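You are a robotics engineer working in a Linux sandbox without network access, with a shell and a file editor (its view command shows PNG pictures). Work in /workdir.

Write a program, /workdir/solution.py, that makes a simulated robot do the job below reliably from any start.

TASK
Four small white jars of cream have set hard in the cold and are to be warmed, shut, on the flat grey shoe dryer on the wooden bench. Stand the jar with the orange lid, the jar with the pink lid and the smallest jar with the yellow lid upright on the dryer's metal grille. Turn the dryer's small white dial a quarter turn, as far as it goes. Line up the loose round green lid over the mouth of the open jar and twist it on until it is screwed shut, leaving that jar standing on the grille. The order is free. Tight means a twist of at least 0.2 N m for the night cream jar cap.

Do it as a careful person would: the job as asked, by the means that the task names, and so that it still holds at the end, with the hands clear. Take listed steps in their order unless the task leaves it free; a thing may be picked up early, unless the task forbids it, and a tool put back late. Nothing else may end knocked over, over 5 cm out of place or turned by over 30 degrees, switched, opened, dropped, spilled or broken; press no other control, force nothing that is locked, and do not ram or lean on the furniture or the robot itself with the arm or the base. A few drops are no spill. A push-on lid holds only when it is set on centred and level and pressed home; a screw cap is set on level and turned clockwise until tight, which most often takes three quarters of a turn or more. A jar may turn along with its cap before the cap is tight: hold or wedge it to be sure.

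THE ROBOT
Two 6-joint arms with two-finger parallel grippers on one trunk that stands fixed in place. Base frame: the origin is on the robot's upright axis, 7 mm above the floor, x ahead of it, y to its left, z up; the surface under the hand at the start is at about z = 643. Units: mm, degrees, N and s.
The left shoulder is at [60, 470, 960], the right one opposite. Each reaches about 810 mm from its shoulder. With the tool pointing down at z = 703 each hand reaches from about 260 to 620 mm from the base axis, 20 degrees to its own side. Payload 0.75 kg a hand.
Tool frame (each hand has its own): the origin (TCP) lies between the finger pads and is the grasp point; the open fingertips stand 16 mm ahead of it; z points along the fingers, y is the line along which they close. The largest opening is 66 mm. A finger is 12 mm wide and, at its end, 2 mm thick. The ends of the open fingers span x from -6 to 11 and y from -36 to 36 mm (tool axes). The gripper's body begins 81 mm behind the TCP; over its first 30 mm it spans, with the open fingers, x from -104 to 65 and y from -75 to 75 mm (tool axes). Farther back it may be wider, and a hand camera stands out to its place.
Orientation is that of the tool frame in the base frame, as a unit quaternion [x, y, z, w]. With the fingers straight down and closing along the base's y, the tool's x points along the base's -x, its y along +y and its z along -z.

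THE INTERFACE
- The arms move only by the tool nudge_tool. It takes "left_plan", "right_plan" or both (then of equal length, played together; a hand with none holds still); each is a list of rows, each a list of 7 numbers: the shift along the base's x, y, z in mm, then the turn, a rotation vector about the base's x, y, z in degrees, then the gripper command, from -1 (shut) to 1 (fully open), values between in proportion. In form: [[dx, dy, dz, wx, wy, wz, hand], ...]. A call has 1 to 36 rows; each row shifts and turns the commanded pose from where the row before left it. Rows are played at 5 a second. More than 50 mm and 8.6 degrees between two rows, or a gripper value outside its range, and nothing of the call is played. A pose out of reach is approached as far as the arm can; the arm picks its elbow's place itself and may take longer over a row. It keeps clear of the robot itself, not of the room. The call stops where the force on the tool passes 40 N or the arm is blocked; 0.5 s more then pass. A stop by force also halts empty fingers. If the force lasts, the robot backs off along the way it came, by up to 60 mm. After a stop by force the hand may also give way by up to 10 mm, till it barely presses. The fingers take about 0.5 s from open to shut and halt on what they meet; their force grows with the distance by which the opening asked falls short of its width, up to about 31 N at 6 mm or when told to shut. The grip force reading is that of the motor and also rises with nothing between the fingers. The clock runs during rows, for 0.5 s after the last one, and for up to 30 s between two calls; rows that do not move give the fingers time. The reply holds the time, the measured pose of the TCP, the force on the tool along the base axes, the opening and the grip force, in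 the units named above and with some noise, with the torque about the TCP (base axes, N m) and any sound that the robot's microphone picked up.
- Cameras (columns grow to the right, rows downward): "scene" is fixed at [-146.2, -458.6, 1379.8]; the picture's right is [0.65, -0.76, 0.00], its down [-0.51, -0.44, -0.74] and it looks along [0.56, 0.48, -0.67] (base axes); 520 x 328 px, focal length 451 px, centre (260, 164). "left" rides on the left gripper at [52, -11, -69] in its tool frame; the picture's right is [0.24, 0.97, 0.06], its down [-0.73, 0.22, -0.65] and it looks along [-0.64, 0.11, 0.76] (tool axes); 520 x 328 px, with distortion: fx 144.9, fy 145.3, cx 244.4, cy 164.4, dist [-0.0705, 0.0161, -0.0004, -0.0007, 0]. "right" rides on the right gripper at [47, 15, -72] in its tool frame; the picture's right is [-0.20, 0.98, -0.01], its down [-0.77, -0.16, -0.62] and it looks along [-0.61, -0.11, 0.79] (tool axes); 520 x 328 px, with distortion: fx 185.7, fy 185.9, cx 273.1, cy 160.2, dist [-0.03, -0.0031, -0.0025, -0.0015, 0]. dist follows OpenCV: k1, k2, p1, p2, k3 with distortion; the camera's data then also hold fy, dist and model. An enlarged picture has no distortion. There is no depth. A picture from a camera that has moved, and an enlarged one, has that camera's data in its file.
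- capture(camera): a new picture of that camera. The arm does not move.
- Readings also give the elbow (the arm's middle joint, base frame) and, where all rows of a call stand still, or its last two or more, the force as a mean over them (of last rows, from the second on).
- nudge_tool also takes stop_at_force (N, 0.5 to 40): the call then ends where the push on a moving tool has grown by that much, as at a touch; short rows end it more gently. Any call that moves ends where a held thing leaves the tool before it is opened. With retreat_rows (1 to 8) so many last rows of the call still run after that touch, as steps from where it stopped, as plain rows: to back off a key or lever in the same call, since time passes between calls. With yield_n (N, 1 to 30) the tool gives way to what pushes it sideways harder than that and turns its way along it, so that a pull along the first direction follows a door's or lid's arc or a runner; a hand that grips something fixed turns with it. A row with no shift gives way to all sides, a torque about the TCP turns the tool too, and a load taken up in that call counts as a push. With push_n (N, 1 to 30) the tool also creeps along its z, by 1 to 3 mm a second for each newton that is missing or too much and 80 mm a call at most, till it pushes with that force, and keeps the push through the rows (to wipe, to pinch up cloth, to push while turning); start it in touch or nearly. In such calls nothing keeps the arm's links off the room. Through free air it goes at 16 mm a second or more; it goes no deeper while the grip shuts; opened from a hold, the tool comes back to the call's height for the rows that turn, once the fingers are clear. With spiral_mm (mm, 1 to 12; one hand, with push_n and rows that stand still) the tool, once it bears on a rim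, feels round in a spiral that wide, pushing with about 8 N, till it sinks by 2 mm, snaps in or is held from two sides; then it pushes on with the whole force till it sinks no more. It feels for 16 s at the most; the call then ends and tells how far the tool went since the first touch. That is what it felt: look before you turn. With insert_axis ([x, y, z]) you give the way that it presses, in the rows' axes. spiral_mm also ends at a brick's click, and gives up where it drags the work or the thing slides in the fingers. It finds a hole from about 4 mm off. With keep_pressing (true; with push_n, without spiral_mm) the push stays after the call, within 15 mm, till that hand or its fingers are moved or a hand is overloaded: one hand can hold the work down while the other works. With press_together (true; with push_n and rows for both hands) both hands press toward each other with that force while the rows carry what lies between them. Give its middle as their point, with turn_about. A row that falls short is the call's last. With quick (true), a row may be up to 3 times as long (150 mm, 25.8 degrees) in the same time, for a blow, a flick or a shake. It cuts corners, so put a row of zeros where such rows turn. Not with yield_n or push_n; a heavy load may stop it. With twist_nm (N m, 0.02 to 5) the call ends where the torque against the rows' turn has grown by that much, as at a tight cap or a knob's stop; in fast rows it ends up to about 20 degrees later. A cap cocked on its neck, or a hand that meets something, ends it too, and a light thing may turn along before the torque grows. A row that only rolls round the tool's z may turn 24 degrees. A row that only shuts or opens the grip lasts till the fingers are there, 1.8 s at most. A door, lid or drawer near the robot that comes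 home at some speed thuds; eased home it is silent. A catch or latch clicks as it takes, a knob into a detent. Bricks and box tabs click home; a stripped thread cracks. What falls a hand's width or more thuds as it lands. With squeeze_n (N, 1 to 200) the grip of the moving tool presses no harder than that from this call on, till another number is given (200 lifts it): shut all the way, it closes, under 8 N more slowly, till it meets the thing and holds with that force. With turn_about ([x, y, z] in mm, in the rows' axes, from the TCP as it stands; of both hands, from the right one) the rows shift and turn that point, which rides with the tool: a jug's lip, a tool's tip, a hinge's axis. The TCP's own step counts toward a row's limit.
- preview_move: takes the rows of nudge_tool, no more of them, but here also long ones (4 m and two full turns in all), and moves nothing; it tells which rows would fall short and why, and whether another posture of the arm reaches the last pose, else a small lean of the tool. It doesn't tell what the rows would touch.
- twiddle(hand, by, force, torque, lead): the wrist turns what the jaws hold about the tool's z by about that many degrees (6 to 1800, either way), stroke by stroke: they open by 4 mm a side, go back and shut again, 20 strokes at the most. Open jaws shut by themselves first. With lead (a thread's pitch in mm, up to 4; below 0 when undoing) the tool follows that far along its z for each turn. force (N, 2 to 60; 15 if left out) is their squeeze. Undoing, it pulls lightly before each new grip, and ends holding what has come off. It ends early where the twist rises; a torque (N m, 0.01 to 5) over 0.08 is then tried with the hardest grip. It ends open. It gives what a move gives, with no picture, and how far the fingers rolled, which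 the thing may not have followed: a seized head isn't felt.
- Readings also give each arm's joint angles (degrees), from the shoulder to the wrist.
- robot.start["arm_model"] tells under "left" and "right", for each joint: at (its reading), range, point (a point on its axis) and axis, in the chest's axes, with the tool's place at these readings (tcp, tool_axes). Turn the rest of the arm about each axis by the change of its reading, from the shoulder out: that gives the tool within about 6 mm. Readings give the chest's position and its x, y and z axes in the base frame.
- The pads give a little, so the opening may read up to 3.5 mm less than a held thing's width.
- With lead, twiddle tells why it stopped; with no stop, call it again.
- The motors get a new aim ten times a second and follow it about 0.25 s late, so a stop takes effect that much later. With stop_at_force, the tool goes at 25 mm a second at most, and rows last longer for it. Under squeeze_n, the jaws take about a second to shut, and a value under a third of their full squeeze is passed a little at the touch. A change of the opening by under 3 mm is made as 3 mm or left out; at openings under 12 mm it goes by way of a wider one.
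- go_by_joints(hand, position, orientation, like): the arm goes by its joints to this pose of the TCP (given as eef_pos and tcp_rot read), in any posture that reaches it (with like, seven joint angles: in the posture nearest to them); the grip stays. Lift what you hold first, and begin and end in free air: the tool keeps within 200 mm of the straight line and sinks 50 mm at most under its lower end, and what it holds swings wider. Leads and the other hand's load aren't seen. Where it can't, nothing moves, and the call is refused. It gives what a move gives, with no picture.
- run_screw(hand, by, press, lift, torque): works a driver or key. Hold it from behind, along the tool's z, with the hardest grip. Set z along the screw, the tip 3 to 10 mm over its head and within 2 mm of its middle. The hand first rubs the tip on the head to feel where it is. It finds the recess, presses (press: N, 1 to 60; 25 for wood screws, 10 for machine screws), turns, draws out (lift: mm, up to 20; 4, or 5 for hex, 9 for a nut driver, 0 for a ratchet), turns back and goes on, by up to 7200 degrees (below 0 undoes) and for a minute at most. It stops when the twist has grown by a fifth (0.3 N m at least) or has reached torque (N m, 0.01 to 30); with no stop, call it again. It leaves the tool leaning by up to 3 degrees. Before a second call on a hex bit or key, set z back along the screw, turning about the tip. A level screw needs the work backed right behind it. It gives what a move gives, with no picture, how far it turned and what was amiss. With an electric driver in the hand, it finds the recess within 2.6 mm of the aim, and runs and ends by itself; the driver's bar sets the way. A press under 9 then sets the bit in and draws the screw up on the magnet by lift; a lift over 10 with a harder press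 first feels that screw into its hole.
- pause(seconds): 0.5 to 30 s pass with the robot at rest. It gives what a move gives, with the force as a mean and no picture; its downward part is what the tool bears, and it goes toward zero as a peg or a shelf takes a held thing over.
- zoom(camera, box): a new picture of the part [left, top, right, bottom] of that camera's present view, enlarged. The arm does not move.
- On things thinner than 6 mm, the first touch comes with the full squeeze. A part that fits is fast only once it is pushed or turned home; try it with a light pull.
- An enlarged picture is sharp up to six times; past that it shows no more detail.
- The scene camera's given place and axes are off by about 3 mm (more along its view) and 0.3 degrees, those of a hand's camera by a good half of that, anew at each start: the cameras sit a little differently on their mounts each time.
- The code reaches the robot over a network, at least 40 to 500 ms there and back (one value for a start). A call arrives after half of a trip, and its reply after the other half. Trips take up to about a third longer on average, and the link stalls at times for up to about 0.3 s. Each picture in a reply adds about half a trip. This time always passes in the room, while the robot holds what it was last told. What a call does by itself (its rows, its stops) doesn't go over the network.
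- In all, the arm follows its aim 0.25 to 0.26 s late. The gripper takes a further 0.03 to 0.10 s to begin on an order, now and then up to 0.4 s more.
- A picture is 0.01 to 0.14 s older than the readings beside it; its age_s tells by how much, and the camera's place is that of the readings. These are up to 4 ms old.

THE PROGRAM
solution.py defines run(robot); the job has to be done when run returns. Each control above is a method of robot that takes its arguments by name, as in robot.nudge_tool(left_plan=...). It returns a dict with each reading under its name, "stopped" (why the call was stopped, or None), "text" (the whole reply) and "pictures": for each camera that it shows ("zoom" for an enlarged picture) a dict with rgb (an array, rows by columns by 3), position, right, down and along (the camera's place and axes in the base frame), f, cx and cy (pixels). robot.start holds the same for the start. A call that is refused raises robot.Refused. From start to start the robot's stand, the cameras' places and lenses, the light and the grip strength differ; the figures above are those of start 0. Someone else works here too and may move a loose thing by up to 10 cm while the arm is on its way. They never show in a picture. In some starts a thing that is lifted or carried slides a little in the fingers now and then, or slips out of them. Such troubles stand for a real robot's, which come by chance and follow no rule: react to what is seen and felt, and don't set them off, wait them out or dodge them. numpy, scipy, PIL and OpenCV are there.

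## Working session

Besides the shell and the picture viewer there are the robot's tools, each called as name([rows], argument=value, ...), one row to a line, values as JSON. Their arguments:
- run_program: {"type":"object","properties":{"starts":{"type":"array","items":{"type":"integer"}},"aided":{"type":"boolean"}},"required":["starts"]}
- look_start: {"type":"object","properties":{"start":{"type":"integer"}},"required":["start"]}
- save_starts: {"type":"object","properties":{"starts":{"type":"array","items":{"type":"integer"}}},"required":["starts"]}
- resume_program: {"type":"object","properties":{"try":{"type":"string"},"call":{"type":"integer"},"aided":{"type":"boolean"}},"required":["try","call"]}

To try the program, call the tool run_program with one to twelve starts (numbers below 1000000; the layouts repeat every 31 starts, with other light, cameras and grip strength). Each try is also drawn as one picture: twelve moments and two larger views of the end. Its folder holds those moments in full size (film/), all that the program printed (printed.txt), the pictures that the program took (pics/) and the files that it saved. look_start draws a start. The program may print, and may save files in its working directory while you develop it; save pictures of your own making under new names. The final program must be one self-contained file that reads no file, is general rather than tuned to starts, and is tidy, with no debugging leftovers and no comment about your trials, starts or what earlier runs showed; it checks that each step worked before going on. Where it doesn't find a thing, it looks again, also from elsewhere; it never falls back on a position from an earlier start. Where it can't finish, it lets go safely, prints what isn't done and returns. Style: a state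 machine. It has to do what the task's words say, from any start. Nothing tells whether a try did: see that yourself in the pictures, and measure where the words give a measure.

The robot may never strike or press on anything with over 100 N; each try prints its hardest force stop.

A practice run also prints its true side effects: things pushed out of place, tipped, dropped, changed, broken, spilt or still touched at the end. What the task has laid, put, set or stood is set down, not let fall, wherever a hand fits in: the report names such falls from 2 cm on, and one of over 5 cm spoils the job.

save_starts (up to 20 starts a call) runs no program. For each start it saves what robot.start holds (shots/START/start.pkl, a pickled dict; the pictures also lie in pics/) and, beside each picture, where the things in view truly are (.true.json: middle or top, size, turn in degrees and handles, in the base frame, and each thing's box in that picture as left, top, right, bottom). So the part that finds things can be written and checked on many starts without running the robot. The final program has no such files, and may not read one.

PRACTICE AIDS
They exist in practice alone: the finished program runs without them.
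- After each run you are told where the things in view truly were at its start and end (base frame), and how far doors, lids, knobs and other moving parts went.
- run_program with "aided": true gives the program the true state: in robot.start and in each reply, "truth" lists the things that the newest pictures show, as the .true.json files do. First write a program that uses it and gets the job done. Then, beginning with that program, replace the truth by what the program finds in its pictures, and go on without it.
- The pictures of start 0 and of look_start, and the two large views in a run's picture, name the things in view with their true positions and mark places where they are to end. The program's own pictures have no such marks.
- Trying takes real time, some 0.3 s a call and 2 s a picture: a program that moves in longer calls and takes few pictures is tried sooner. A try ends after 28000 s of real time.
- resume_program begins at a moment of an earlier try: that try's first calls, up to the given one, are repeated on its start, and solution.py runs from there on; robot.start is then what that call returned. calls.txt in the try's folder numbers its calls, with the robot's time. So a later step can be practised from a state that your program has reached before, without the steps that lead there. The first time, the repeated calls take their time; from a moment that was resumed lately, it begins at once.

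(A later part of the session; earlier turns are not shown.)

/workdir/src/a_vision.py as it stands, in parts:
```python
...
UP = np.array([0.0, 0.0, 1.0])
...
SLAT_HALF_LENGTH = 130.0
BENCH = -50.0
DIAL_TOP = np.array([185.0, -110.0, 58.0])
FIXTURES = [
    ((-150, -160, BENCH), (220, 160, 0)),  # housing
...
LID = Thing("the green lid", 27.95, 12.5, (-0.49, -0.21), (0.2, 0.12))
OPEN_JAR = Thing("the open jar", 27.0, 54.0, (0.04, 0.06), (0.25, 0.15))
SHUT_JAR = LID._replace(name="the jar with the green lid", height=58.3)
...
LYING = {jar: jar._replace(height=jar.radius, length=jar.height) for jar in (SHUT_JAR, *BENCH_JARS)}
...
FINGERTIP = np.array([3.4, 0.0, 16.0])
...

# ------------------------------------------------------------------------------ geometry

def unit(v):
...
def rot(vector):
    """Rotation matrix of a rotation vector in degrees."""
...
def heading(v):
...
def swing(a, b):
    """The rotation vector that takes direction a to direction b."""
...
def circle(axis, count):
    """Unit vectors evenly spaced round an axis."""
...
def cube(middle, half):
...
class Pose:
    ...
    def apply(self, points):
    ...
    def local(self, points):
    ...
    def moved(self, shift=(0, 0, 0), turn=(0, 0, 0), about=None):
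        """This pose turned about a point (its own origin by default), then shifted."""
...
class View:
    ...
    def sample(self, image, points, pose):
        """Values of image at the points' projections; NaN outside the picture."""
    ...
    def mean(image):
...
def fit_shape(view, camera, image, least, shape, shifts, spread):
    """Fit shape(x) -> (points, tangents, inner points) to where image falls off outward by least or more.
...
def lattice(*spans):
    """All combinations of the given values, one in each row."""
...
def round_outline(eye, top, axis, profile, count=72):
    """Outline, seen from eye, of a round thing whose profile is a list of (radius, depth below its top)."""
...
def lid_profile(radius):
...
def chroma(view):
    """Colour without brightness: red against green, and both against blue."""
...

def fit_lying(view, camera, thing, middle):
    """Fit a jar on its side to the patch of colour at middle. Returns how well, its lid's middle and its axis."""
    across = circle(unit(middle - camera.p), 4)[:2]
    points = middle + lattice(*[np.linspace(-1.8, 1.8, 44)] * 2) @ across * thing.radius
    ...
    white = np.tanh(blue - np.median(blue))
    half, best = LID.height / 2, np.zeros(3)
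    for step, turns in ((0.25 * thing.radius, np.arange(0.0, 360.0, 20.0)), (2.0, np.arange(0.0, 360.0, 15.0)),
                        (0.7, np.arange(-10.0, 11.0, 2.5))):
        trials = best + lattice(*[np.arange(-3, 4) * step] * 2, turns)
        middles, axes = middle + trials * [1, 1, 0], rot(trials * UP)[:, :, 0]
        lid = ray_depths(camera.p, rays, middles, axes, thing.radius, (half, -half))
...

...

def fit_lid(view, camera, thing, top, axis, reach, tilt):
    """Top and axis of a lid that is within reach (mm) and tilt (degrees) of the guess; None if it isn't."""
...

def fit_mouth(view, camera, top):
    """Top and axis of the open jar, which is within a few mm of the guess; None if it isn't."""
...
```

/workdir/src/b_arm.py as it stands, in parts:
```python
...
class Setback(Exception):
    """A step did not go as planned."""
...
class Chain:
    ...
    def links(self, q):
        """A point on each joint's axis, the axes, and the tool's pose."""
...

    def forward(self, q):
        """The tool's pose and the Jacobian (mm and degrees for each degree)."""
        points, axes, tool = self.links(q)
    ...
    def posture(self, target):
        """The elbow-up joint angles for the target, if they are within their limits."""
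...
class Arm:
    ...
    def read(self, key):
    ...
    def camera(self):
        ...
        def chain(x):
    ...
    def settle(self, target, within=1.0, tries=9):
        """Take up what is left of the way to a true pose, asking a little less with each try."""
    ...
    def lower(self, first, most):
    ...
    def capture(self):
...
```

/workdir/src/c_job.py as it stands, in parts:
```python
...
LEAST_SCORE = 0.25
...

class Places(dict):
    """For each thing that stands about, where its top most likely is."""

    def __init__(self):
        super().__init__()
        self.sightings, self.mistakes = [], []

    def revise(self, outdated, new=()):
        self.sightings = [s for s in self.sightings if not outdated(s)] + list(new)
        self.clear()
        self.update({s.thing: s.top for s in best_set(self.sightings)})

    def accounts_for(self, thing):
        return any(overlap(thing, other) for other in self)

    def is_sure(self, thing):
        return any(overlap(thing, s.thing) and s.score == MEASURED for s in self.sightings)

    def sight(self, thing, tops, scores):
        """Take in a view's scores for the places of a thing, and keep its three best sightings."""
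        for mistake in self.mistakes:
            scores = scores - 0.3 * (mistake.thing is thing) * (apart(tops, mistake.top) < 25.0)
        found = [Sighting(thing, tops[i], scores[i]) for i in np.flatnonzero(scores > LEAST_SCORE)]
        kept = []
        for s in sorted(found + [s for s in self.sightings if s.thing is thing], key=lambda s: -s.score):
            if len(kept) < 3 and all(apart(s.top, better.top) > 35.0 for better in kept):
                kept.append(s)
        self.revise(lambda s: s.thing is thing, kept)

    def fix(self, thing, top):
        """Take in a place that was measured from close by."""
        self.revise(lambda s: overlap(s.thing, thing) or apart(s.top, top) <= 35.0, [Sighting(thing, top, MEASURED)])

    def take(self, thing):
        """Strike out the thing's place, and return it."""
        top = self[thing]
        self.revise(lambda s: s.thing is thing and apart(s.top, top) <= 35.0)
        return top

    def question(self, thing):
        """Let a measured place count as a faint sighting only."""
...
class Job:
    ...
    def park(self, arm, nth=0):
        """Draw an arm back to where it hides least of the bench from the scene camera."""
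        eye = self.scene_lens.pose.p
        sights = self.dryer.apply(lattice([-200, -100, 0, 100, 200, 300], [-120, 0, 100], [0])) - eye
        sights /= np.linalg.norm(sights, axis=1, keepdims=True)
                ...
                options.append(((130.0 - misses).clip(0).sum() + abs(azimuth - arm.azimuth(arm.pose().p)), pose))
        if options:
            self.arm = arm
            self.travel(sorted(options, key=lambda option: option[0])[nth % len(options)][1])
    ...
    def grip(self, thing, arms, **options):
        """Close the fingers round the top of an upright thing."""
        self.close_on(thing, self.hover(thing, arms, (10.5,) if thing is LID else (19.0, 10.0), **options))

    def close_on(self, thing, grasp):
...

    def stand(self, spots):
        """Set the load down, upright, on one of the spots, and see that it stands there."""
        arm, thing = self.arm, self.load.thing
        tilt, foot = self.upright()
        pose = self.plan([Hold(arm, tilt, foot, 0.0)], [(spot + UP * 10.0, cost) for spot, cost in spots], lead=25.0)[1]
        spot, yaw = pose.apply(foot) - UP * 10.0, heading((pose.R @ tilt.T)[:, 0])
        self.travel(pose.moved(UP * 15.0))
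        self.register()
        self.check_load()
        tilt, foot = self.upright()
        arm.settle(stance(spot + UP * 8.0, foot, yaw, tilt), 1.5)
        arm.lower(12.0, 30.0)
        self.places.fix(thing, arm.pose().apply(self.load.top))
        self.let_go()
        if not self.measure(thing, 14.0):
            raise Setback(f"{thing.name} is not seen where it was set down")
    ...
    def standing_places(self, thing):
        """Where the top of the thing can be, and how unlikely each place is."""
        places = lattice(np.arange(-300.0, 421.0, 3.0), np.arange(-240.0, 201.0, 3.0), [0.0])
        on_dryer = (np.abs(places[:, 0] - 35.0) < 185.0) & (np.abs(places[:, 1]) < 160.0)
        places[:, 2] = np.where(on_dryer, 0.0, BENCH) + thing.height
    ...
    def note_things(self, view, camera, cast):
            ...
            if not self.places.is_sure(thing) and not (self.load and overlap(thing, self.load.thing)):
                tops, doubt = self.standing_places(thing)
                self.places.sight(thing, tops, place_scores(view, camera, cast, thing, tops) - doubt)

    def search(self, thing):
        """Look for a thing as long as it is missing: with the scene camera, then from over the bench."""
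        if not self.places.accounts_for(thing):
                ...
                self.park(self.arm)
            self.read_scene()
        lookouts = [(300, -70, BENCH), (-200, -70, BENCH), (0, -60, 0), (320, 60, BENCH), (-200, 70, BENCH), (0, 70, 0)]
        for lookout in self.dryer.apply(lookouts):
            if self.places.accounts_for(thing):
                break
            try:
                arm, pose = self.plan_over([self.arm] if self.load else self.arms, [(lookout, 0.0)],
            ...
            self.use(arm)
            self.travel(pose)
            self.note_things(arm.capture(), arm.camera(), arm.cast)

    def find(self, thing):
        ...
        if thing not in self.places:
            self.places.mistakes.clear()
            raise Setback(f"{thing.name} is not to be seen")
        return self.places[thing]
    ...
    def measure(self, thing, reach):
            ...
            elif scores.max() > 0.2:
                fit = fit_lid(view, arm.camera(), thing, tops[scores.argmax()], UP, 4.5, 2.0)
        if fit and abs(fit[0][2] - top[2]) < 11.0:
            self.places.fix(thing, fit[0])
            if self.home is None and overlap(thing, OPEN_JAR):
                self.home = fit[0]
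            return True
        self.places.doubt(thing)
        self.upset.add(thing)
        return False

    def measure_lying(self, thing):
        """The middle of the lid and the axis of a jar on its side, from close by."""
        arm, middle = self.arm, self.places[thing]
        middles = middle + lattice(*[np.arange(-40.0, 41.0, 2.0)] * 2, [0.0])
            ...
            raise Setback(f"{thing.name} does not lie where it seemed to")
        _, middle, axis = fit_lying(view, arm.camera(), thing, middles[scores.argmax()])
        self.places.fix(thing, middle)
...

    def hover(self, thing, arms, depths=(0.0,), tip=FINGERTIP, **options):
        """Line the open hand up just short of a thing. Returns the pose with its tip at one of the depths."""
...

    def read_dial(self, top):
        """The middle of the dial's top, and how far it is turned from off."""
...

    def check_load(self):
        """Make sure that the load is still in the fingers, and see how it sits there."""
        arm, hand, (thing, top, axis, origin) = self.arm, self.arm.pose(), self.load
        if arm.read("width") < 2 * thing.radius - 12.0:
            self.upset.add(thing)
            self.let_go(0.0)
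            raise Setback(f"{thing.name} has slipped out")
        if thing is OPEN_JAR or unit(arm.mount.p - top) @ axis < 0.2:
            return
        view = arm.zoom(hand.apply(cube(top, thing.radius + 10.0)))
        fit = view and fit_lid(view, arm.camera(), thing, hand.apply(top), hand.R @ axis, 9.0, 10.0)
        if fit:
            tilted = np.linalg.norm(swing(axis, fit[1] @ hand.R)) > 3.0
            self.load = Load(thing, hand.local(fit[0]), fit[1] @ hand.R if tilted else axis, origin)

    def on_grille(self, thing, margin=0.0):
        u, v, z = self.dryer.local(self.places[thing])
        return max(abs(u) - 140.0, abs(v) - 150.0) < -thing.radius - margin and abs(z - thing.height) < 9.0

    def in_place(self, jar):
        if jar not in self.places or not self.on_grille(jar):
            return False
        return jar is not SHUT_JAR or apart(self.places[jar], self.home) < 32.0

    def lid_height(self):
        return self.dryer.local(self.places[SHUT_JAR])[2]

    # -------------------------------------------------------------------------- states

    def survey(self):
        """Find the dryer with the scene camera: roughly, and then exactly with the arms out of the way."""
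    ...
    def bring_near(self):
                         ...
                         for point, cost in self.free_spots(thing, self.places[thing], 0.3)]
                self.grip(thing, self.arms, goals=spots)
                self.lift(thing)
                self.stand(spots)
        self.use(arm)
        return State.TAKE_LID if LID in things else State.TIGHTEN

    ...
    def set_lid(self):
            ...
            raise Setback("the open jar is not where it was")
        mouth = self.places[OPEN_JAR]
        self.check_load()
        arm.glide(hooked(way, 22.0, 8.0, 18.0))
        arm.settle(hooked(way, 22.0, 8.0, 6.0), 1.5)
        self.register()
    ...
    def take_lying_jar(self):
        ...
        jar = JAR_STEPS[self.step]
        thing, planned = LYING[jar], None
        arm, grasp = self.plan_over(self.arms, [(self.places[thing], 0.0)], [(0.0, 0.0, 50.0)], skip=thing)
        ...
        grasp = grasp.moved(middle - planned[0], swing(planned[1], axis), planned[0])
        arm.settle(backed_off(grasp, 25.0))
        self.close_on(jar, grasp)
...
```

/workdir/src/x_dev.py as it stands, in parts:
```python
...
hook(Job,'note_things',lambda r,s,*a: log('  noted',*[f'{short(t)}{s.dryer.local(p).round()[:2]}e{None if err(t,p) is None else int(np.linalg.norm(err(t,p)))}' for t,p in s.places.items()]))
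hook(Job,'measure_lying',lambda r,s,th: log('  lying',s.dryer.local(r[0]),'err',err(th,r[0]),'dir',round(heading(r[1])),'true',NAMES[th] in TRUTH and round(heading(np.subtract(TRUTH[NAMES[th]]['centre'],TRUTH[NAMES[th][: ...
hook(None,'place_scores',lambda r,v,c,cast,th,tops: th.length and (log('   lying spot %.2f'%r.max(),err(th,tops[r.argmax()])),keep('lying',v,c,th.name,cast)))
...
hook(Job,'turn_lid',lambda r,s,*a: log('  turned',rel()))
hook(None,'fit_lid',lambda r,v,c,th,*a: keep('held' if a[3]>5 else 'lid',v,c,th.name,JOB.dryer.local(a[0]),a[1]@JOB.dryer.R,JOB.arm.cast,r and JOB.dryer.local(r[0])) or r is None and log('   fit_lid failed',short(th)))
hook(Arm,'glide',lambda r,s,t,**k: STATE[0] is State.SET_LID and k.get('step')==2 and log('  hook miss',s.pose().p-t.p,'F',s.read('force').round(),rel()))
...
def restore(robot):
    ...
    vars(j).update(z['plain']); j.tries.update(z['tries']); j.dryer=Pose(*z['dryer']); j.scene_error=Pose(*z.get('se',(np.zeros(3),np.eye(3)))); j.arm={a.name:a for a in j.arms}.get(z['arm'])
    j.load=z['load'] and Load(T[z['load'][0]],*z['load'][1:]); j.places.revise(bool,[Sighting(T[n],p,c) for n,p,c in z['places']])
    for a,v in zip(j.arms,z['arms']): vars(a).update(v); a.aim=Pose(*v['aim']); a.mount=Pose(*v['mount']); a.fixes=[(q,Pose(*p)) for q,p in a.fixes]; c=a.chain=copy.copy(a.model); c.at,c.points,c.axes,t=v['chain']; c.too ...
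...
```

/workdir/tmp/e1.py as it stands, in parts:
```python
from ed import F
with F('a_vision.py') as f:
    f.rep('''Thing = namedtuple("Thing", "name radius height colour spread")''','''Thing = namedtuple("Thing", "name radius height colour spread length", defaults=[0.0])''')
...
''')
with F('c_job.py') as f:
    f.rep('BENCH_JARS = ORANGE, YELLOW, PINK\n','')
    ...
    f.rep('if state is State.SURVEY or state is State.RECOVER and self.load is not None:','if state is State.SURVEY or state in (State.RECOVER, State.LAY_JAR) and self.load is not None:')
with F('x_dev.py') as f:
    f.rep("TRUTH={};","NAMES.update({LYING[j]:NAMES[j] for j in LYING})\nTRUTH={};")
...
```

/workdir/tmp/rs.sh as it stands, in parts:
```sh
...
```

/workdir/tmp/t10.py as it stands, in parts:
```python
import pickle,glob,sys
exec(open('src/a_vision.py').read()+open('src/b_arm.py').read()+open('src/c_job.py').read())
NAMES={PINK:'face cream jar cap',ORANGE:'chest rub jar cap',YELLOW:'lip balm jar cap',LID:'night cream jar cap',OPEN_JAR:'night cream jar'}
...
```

```bash
cd /workdir/tmp; cp -r ../src ../src_bak1; python3 - <<'E'
from ed import F
with F('a_vision.py') as f:
    f.rep('''BENCH = -50.0
''','''BENCH = -50.0
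BENCH_SPANS = (-222.0, 460.0), (-189.0, 225.0)
''')
    f.between('''def fit_lid(''','''def fit_mouth''','''def fit_lid(view, camera, thing, tops, axis, reach, tilt):
    """Top and axis of a lid that is within reach (mm) of one of the tops, and within tilt (degrees); or None."""
    colours, top = chroma(view), tops[0]
    own = np.median(np.nan_to_num(view.sample(colours, top + 0.4 * thing.radius * circle(axis, 16), camera)), 0)
    image = -np.tanh(np.linalg.norm(colours - own, axis=-1) / np.clip(0.6 * np.linalg.norm(own), 0.3, 0.5))
    sideways = circle(axis, 4)[:2]
    span = np.arange(-reach, reach + 0.1, 1.5)
    shifts = lattice(span, span) @ circle(unit(top - camera.p), 4)[:2]

    def shape(x):
        return round_outline(camera.p, top + x[:3], rot(x[3:] @ sideways) @ axis, lid_profile(thing.radius))

    most, best = 0.5, None
    for top in tops:
        x, found = fit_shape(view, camera, image, 0.15, shape, shifts, [10.0] * 3 + [tilt] * 2)
        if found.mean() > most:
            most, best = found.mean(), (top + x[:3], rot(x[3:] @ sideways) @ axis)
        if most > 0.88:
            break
    return best


''')
    f.rep('''def fit_lying(view, camera, thing, middle):
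    """Fit a jar on its side to the patch of colour at middle. Returns how well, its lid's middle and its axis."""
''','''def fit_lying(view, camera, thing, middle, axis=None):
    """Fit a jar on its side to the patch of colour at middle. Returns how well, its lid's middle and its axis."""
''')
    f.rep('''    half, best = LID.height / 2, np.zeros(3)
''','''    half, best = LID.height / 2, UP * (0.0 if axis is None else heading(axis))
''')
    f.rep('''        trials = best + lattice(*[np.arange(-3, 4) * step] * 2, turns)
''','''        trials = best + lattice(*[np.arange(-3, 4) * step] * 2, turns if axis is None else [0.0])
''')
with F('b_arm.py') as f:
    f.rep('''    def forward(self, q):
''','''    def sight_gaps(self, q, eye, points):
        """How near the arm's middle line comes to the line from the eye to each point."""
        joints, _, tool = self.links(q)
        corners = np.vstack([joints[[1, 2, 4]], tool.p]) - eye
        body = np.vstack([np.linspace(a, b, 8) for a, b in zip(corners, corners[1:])])
        sights = (points - eye) / np.linalg.norm(points - eye, axis=1, keepdims=True)
        return np.sqrt(np.abs((body ** 2).sum(1) - (sights @ body.T) ** 2).min(1))

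    def forward(self, q):
''')
with F('c_job.py') as f:
    f.between('''class Places(dict):''','''# ------------------------------------------------------------------------------''','''class Places(dict):
    """For each thing that stands about, where its top most likely is."""

    def __init__(self):
        super().__init__()
        self.sightings, self.mistakes, self.last = [], [], {}

    def revise(self, outdated, new=()):
        self.sightings = [s for s in self.sightings if not outdated(s)] + list(new)
        self.clear()
        self.update({s.thing: s.top for s in best_set(self.sightings)})

    def accounts_for(self, thing):
        return any(overlap(thing, other) for other in self)

    def is_sure(self, thing):
        return any(overlap(thing, s.thing) and s.score == MEASURED for s in self.sightings)

    def remember(self, thing, top):
        """Note where a thing last was."""
        self.last = {other: place for other, place in self.last.items() if not overlap(other, thing)}
        self.last[thing] = top

    def surprise(self, thing, tops):
        """How unlikely each place is: far from where the thing last was, or searched in vain before."""
        changes = [np.interp(apart(tops, top), [110.0, 200.0], [0.0, 0.3]) + 0.35 * (other.name != thing.name)
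                   for other, top in self.last.items() if overlap(other, thing)]
        searched = [apart(tops, s.top) < 25.0 for s in self.mistakes if s.thing is thing]
        return np.min(changes or [0.0], 0) + 0.25 * np.sum(searched, 0)

    def sight(self, thing, tops, scores):
        """Take in a view's scores for the places of a thing, and keep its three best sightings."""
        scores = scores - self.surprise(thing, tops)
        found = [Sighting(thing, tops[i], scores[i]) for i in np.flatnonzero(scores > LEAST_SCORE)]
        kept = []
        for s in sorted(found + [s for s in self.sightings if s.thing is thing], key=lambda s: -s.score):
            if len(kept) < 3 and all(apart(s.top, better.top) > 35.0 for better in kept):
                kept.append(s)
        self.revise(lambda s: s.thing is thing, kept)

    def fix(self, thing, top):
        """Take in a place that was measured from close by."""
        self.remember(thing, top)
        self.mistakes = [s for s in self.mistakes if not overlap(s.thing, thing)]
        self.revise(lambda s: overlap(s.thing, thing) or apart(s.top, top) <= 35.0, [Sighting(thing, top, MEASURED)])

    def take(self, thing):
        """Strike out the thing's sightings, and return its place."""
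        top = self[thing]
        self.revise(lambda s: overlap(s.thing, thing))
        return top

    def question(self, thing):
        """Let a measured place count as a faint sighting only."""
        faint = [s._replace(score=2 * LEAST_SCORE) for s in self.sightings if s.thing is thing]
        self.revise(lambda s: s.thing is thing, faint)

    def doubt(self, thing):
        """Strike out a place at which the thing was not found."""
        self.mistakes.append(Sighting(thing, self.take(thing), 0.0))

    def start_afresh(self, thing):
        """Forget all that speaks against any place of the thing."""
        self.mistakes = [s for s in self.mistakes if not overlap(s.thing, thing)]
        self.last = {other: place for other, place in self.last.items() if not overlap(other, thing)}


''')
    f.rep('''        """Note where a thing last was."""
        self.last = {other: place for other, place in self.last.items() if not overlap(other, thing)}
''','''        """Note where a thing last was."""
        self.start_afresh(thing)
''')
    f.rep('''        self.remember(thing, top)
        self.mistakes = [s for s in self.mistakes if not overlap(s.thing, thing)]
''','''        self.remember(thing, top)
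''')
    f.between('''        eye = self.scene_lens.pose.p
        sights''','''        if options:
            self.arm = arm''','''        bench = self.dryer.apply(lattice([-200, -100, 0, 100, 200, 300], [-120, 0, 100], [0]))
        inward = -np.sign(arm.chain.shoulder[1])
        options = []
        for azimuth in inward * np.array([-25.0, 0.0, 30.0, 60.0, 90.0]):
            pose = stance(arm.chain.shoulder + rot([0, 0, azimuth]) @ [230.0, 0.0, 30.0], np.zeros(3), azimuth)
            gaps = arm.chain.sight_gaps(arm.chain.posture(pose), self.scene_lens.pose.p, bench)
            if clearances([pose], HAND, self.dryer, [])[0] > 10.0:
                options.append(((130.0 - gaps).clip(0).sum() + abs(azimuth - arm.azimuth(arm.pose().p)), pose))
''')
    f.rep('''        """Close the fingers round the top of an upright thing."""
        self.close_on(thing, self.hover(thing, arms, (10.5,) if thing is LID else (19.0, 10.0), **options))
''','''        """Close the fingers round an upright thing, well down its side if there is room."""
        depths, sinks = ((10.5,), (0.0,)) if thing is LID else ((19.0, 10.0), (min(thing.height - 26.0, 15.0), 0.0))
        self.close_on(thing, self.hover(thing, arms, depths, sinks, **options))
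''')
    f.between('''    def stand(self, spots):''','''        self.let_go()
        if not self.measure(thing, 14.0)''','''    def stand(self, spots):
        """Set the load down, upright, on one of the spots, and see that it stands there."""
        arm, thing = self.arm, self.load.thing
        tilt, foot = self.upright()
        raised = [(point + UP * 10.0, cost) for point, cost in spots]
        pose = self.plan([Hold(arm, tilt, foot, 0.0)], raised, lead=25.0)[1]
        spot, yaw = pose.apply(foot) - UP * 10.0, heading((pose.R @ tilt.T)[:, 0])
        self.travel(pose.moved(UP * 15.0))
        self.register()
        height, stride = (8.0, 12.0) if self.check_load() else (22.0, 6.0)
        tilt, foot = self.upright()
        arm.settle(stance(spot + UP * height, foot, yaw, tilt), 1.5)
        arm.lower(stride, height + 22.0)
        self.places.fix(thing, np.r_[arm.pose().apply(foot)[:2], spot[2] + thing.height])
''')
    f.rep('''        places = lattice(np.arange(-300.0, 421.0, 3.0), np.arange(-240.0, 201.0, 3.0), [0.0])
''','''        places = lattice(*(np.arange(*span, 3.0) for span in BENCH_SPANS), [0.0])
''')
    f.rep('''                tops, doubt = self.standing_places(thing)
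''','''                tops, doubt = self.standing_places(thing)
                if thing is OPEN_JAR and cast is self.scene_cast:  # the arms are as grey as its foil
                    doubt += sum(arm.chain.sight_gaps(arm.joints(), camera.p, tops) < 70.0 for arm in self.arms) * 0.4
''')
    f.rep('''    def search(self, thing):
''','''    def look_round(self):
        self.note_things(self.arm.capture(), self.arm.camera(), self.arm.cast)
        self.read_scene()

    def search(self, thing):
''')
    f.rep('''            self.travel(pose)
            self.note_things(arm.capture(), arm.camera(), arm.cast)
''','''            self.travel(pose)
            self.look_round()
''')
    f.rep("            self.places.mistakes.clear()\n","            self.places.start_afresh(thing)\n")
    f.rep('''                fit = fit_lid(view, arm.camera(), thing, tops[scores.argmax()], UP, 4.5, 2.0)
''','''                depths = np.outer([0.0, -5.0, 5.0, -10.0, 10.0], unit(top - arm.camera().p))
                fit = fit_lid(view, arm.camera(), thing, tops[scores.argmax()] + depths, UP, 4.5, 2.0)
''')
    f.rep('''            if self.home is None and overlap(thing, OPEN_JAR):
                self.home = fit[0]
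            return True
        self.places.doubt(thing)
        self.upset.add(thing)
        return False

    def measure_lying(self, thing):
''','''            return True
        self.places.doubt(thing)
        self.upset.add(thing)
        self.look_round()
        return False

    def measure_lying(self, thing, axis=None):
''')
    f.rep("fit_lying(view, arm.camera(), thing, middles[scores.argmax()])","fit_lying(view, arm.camera(), thing, middles[scores.argmax()], axis)")
    f.between('''    def hover(self, thing''','''    def read_dial''','''    def hover(self, thing, arms, depths=(0.0,), sinks=(0.0,), tip=FINGERTIP, **options):
        """Line the open hand up just short of a thing, and return the pose at which it is to take hold.

        There the hand aims at one of the sinks below the thing's top, and its tip goes one of the depths past that.
        """
        spare = UP * max(10.0 - thing.height + depths[0] + sinks[0], 0.0)
        anchors = [tip - UP * depth for depth in depths]
        for _ in range(5):
            top = self.find(thing)
            spots = [(top + spare - UP * sink, 20.0 * rank) for rank, sink in enumerate(sinks)]
            try:
                arm, pose = self.plan_over(arms, spots, anchors, skip=thing, **options)
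            except Setback:
                if self.places.is_sure(thing):
                    raise
                self.places.doubt(thing)
                continue
            self.use(arm)
            pose = pose.moved(-spare)
            depth = FINGERTIP[2] - pose.local(top)[2]
            self.travel(backed_off(pose, max(depth + 43.0, 62.0)))
            self.register()
            if self.measure(thing, 30.0) and apart(self.places[thing], top) < 8.0:
                arm.settle(backed_off(pose.moved(self.places[thing] - top), depth + 12.0), 1.5)
                if self.measure(thing, 8.0):
                    pose = pose.moved(self.places[thing] - top)
                    arm.settle(backed_off(pose, depth + 6.0))
                    return pose
        raise Setback(f"{thing.name} is not where it seemed to be")

''')
    f.between('''    def check_load(self):''','''    def on_grille''','''    def check_load(self):
        """Make sure that the load is still in the fingers. Returns whether it is seen how it sits there."""
        arm, hand, (thing, top, axis, origin) = self.arm, self.arm.pose(), self.load
        if arm.read("width") < 2 * thing.radius - 12.0:
            self.note_fall(thing, hand.apply(top))
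            self.let_go(0.0)
            raise Setback(f"{thing.name} has slipped out")
        if thing is OPEN_JAR or unit(arm.mount.p - top) @ axis < 0.2:
            return False
        slid = hand.apply(top) - np.outer([0.0, 7.0, 14.0, 21.0], UP)
        view = arm.zoom(hand.apply(cube(top, thing.radius + 10.0)))
        fit = view and fit_lid(view, arm.camera(), thing, slid, hand.R @ axis, 9.0, 10.0)
        if fit:
            tilted = np.linalg.norm(swing(axis, fit[1] @ hand.R)) > 3.0
            self.load = Load(thing, hand.local(fit[0]), fit[1] @ hand.R if tilted else axis, origin)
        return bool(fit)

    def note_fall(self, thing, point):
        self.upset.add(thing)
        self.places.remember(thing, point)
        if thing is LID and OPEN_JAR in self.places and apart(self.places[OPEN_JAR], point) < 15.0:
            self.places.fix(SHUT_JAR, self.places[OPEN_JAR] + UP * 9.0)

    def note_home(self):
        """Before the open jar is first touched, note its place on the grille."""
        if self.home is None:
            u, v, _ = self.dryer.local(self.places[OPEN_JAR]).clip(-110.0, 110.0)
            self.home = self.dryer.apply([u, v, SHUT_JAR.height])

''')
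    f.rep('''                self.grip(thing, self.arms, goals=spots)
                self.lift(thing)
''','''                self.grip(thing, self.arms, goals=spots)
                if thing is OPEN_JAR:
                    self.note_home()
                self.lift(thing)
''')
    f.rep('''        mouth = self.places[OPEN_JAR]
        self.check_load()
''','''        mouth = self.places[OPEN_JAR]
        self.note_home()
        self.check_load()
''')
    f.rep('''        self.read_scene()
        return State.CHOOSE

    def choose''','''        self.read_scene()
        for thing, top in self.places.items():
            self.places.remember(thing, top)
        return State.CHOOSE

    def choose''')
    f.between('''        thing, planned = LYING[jar], None''','''        arm.settle(backed_off(grasp, 25.0))''','''        thing = LYING[jar]

        def look_from(arm, pose, axis=None):
            self.use(arm)
            self.travel(backed_off(pose, 55.0))
            self.register()
            return self.measure_lying(thing, axis)

        over = self.plan_over(self.arms, [(self.places[thing], 0.0)], [(0.0, 0.0, 50.0)], skip=thing)
        planned, axis = look_from(*over)
        manners = itertools.product(self.arms, SIDE_LEAN_COSTS.items(), (1, -1), range(-30, 31, 10))
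        arm, grasp = self.best_option([(cost + abs(bank), arm, [side_grasp(planned, axis, lean, way, bank)])
                                       for arm, (lean, cost), way, bank in manners], thing)
        middle = look_from(arm, grasp, axis)[0]
        grasp = grasp.moved(middle - planned)
        if apart(middle, planned) > 10.0:
            raise Setback(f"{jar.name} does not lie still")
''')
with F('x_dev.py') as f:
    f.rep("lambda r,s,th: log('  lying'","lambda r,s,th,ax=None: log('  lying'")
    f.rep("JOB.dryer.local(a[0]),a[1]@JOB","JOB.dryer.local(a[0][0]),a[1]@JOB")
    f.rep("j.places.revise(bool,[Sighting(T[n],p,c) for n,p,c in z['places']])","j.places.revise(bool,[Sighting(T[n],p,c) for n,p,c in z['places']]); j.places.last=dict(j.places)")
E
cd ..; bash tmp/rs.sh 038_start113 120 TAKE_JAR; python3 tmp/ov.py 039_start129 weak yellow 0 8
```

```text
12
```

resume_program(try="038_start113", call=120, aided=true)

```text
start 113: the program ran to its end; ended at 338 s after 104 calls; force stops 0; side effects: none; picture: runs/040_start113/film.png
truly, at the start (base frame, mm): chest rub jar middle [445.0, -526.0, 677.0], turned 176.0 degrees; shoe dryer grille top [560.0, -238.0, 701.0], turned -89.0 degrees; lip balm jar middle [554.0, -544.0, 666.0], turned -175.0 degrees; face cream jar middle [448.0, -41.0, 676.0], turned -179.0 degrees; shoe dryer dial middle [453.0, -425.0, 751.0], turned to 0.0 degrees (shut 0.0, open 90.0); night cream jar middle [464.0, -160.0, 728.0], turned -179.0 degrees; face cream jar cap middle [448.0, -41.0, 698.0], turned -179.0 degrees; night cream jar cap middle [467.0, -330.0, 707.0], turned -179.0 degrees; chest rub jar cap middle [445.0, -526.0, 700.0], turned 176.0 degrees; lip balm jar cap middle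 [554.0, -544.0, 678.0], turned -175.0 degrees; shoe dryer middle [561.0, -273.0, 696.0], turned -89.0 degrees; rubber duck middle [688.0, -43.0, 689.0], turned 163.0 degrees
truly, at the end (base frame, mm): chest rub jar middle [537.0, -298.0, 727.0], turned -94.0 degrees; shoe dryer grille top [560.0, -238.0, 701.0], turned -89.0 degrees; lip balm jar middle [458.0, -259.0, 716.0], turned -148.0 degrees; face cream jar middle [555.0, -197.0, 726.0], turned 122.0 degrees; shoe dryer dial middle [453.0, -425.0, 751.0], turned to 90.0 degrees (shut 0.0, open 90.0); night cream jar middle [465.0, -152.0, 728.0], turned 54.0 degrees; lip balm jar cap middle [458.0, -259.0, 728.0], turned -148.0 degrees; chest rub jar cap middle [537.0, -298.0, 750.0], turned -94.0 degrees; night cream jar cap middle [465.0, -152.0, 753.0], turned -122.0 degrees; shoe dryer middle [561.0, -273.0, 696.0], turned -89.0 degrees
truly, parts that move: shoe dryer dial turns from 0 (shut) to 90 (open) degrees: 0 at the start, 0 to 90 on the way, 90 at the end; polisher brush turns from 0 (shut) to 360 (open) degrees: 0 at the start, 0 to 0 on the way, 0 at the end
the dial stands at 90 degrees
```

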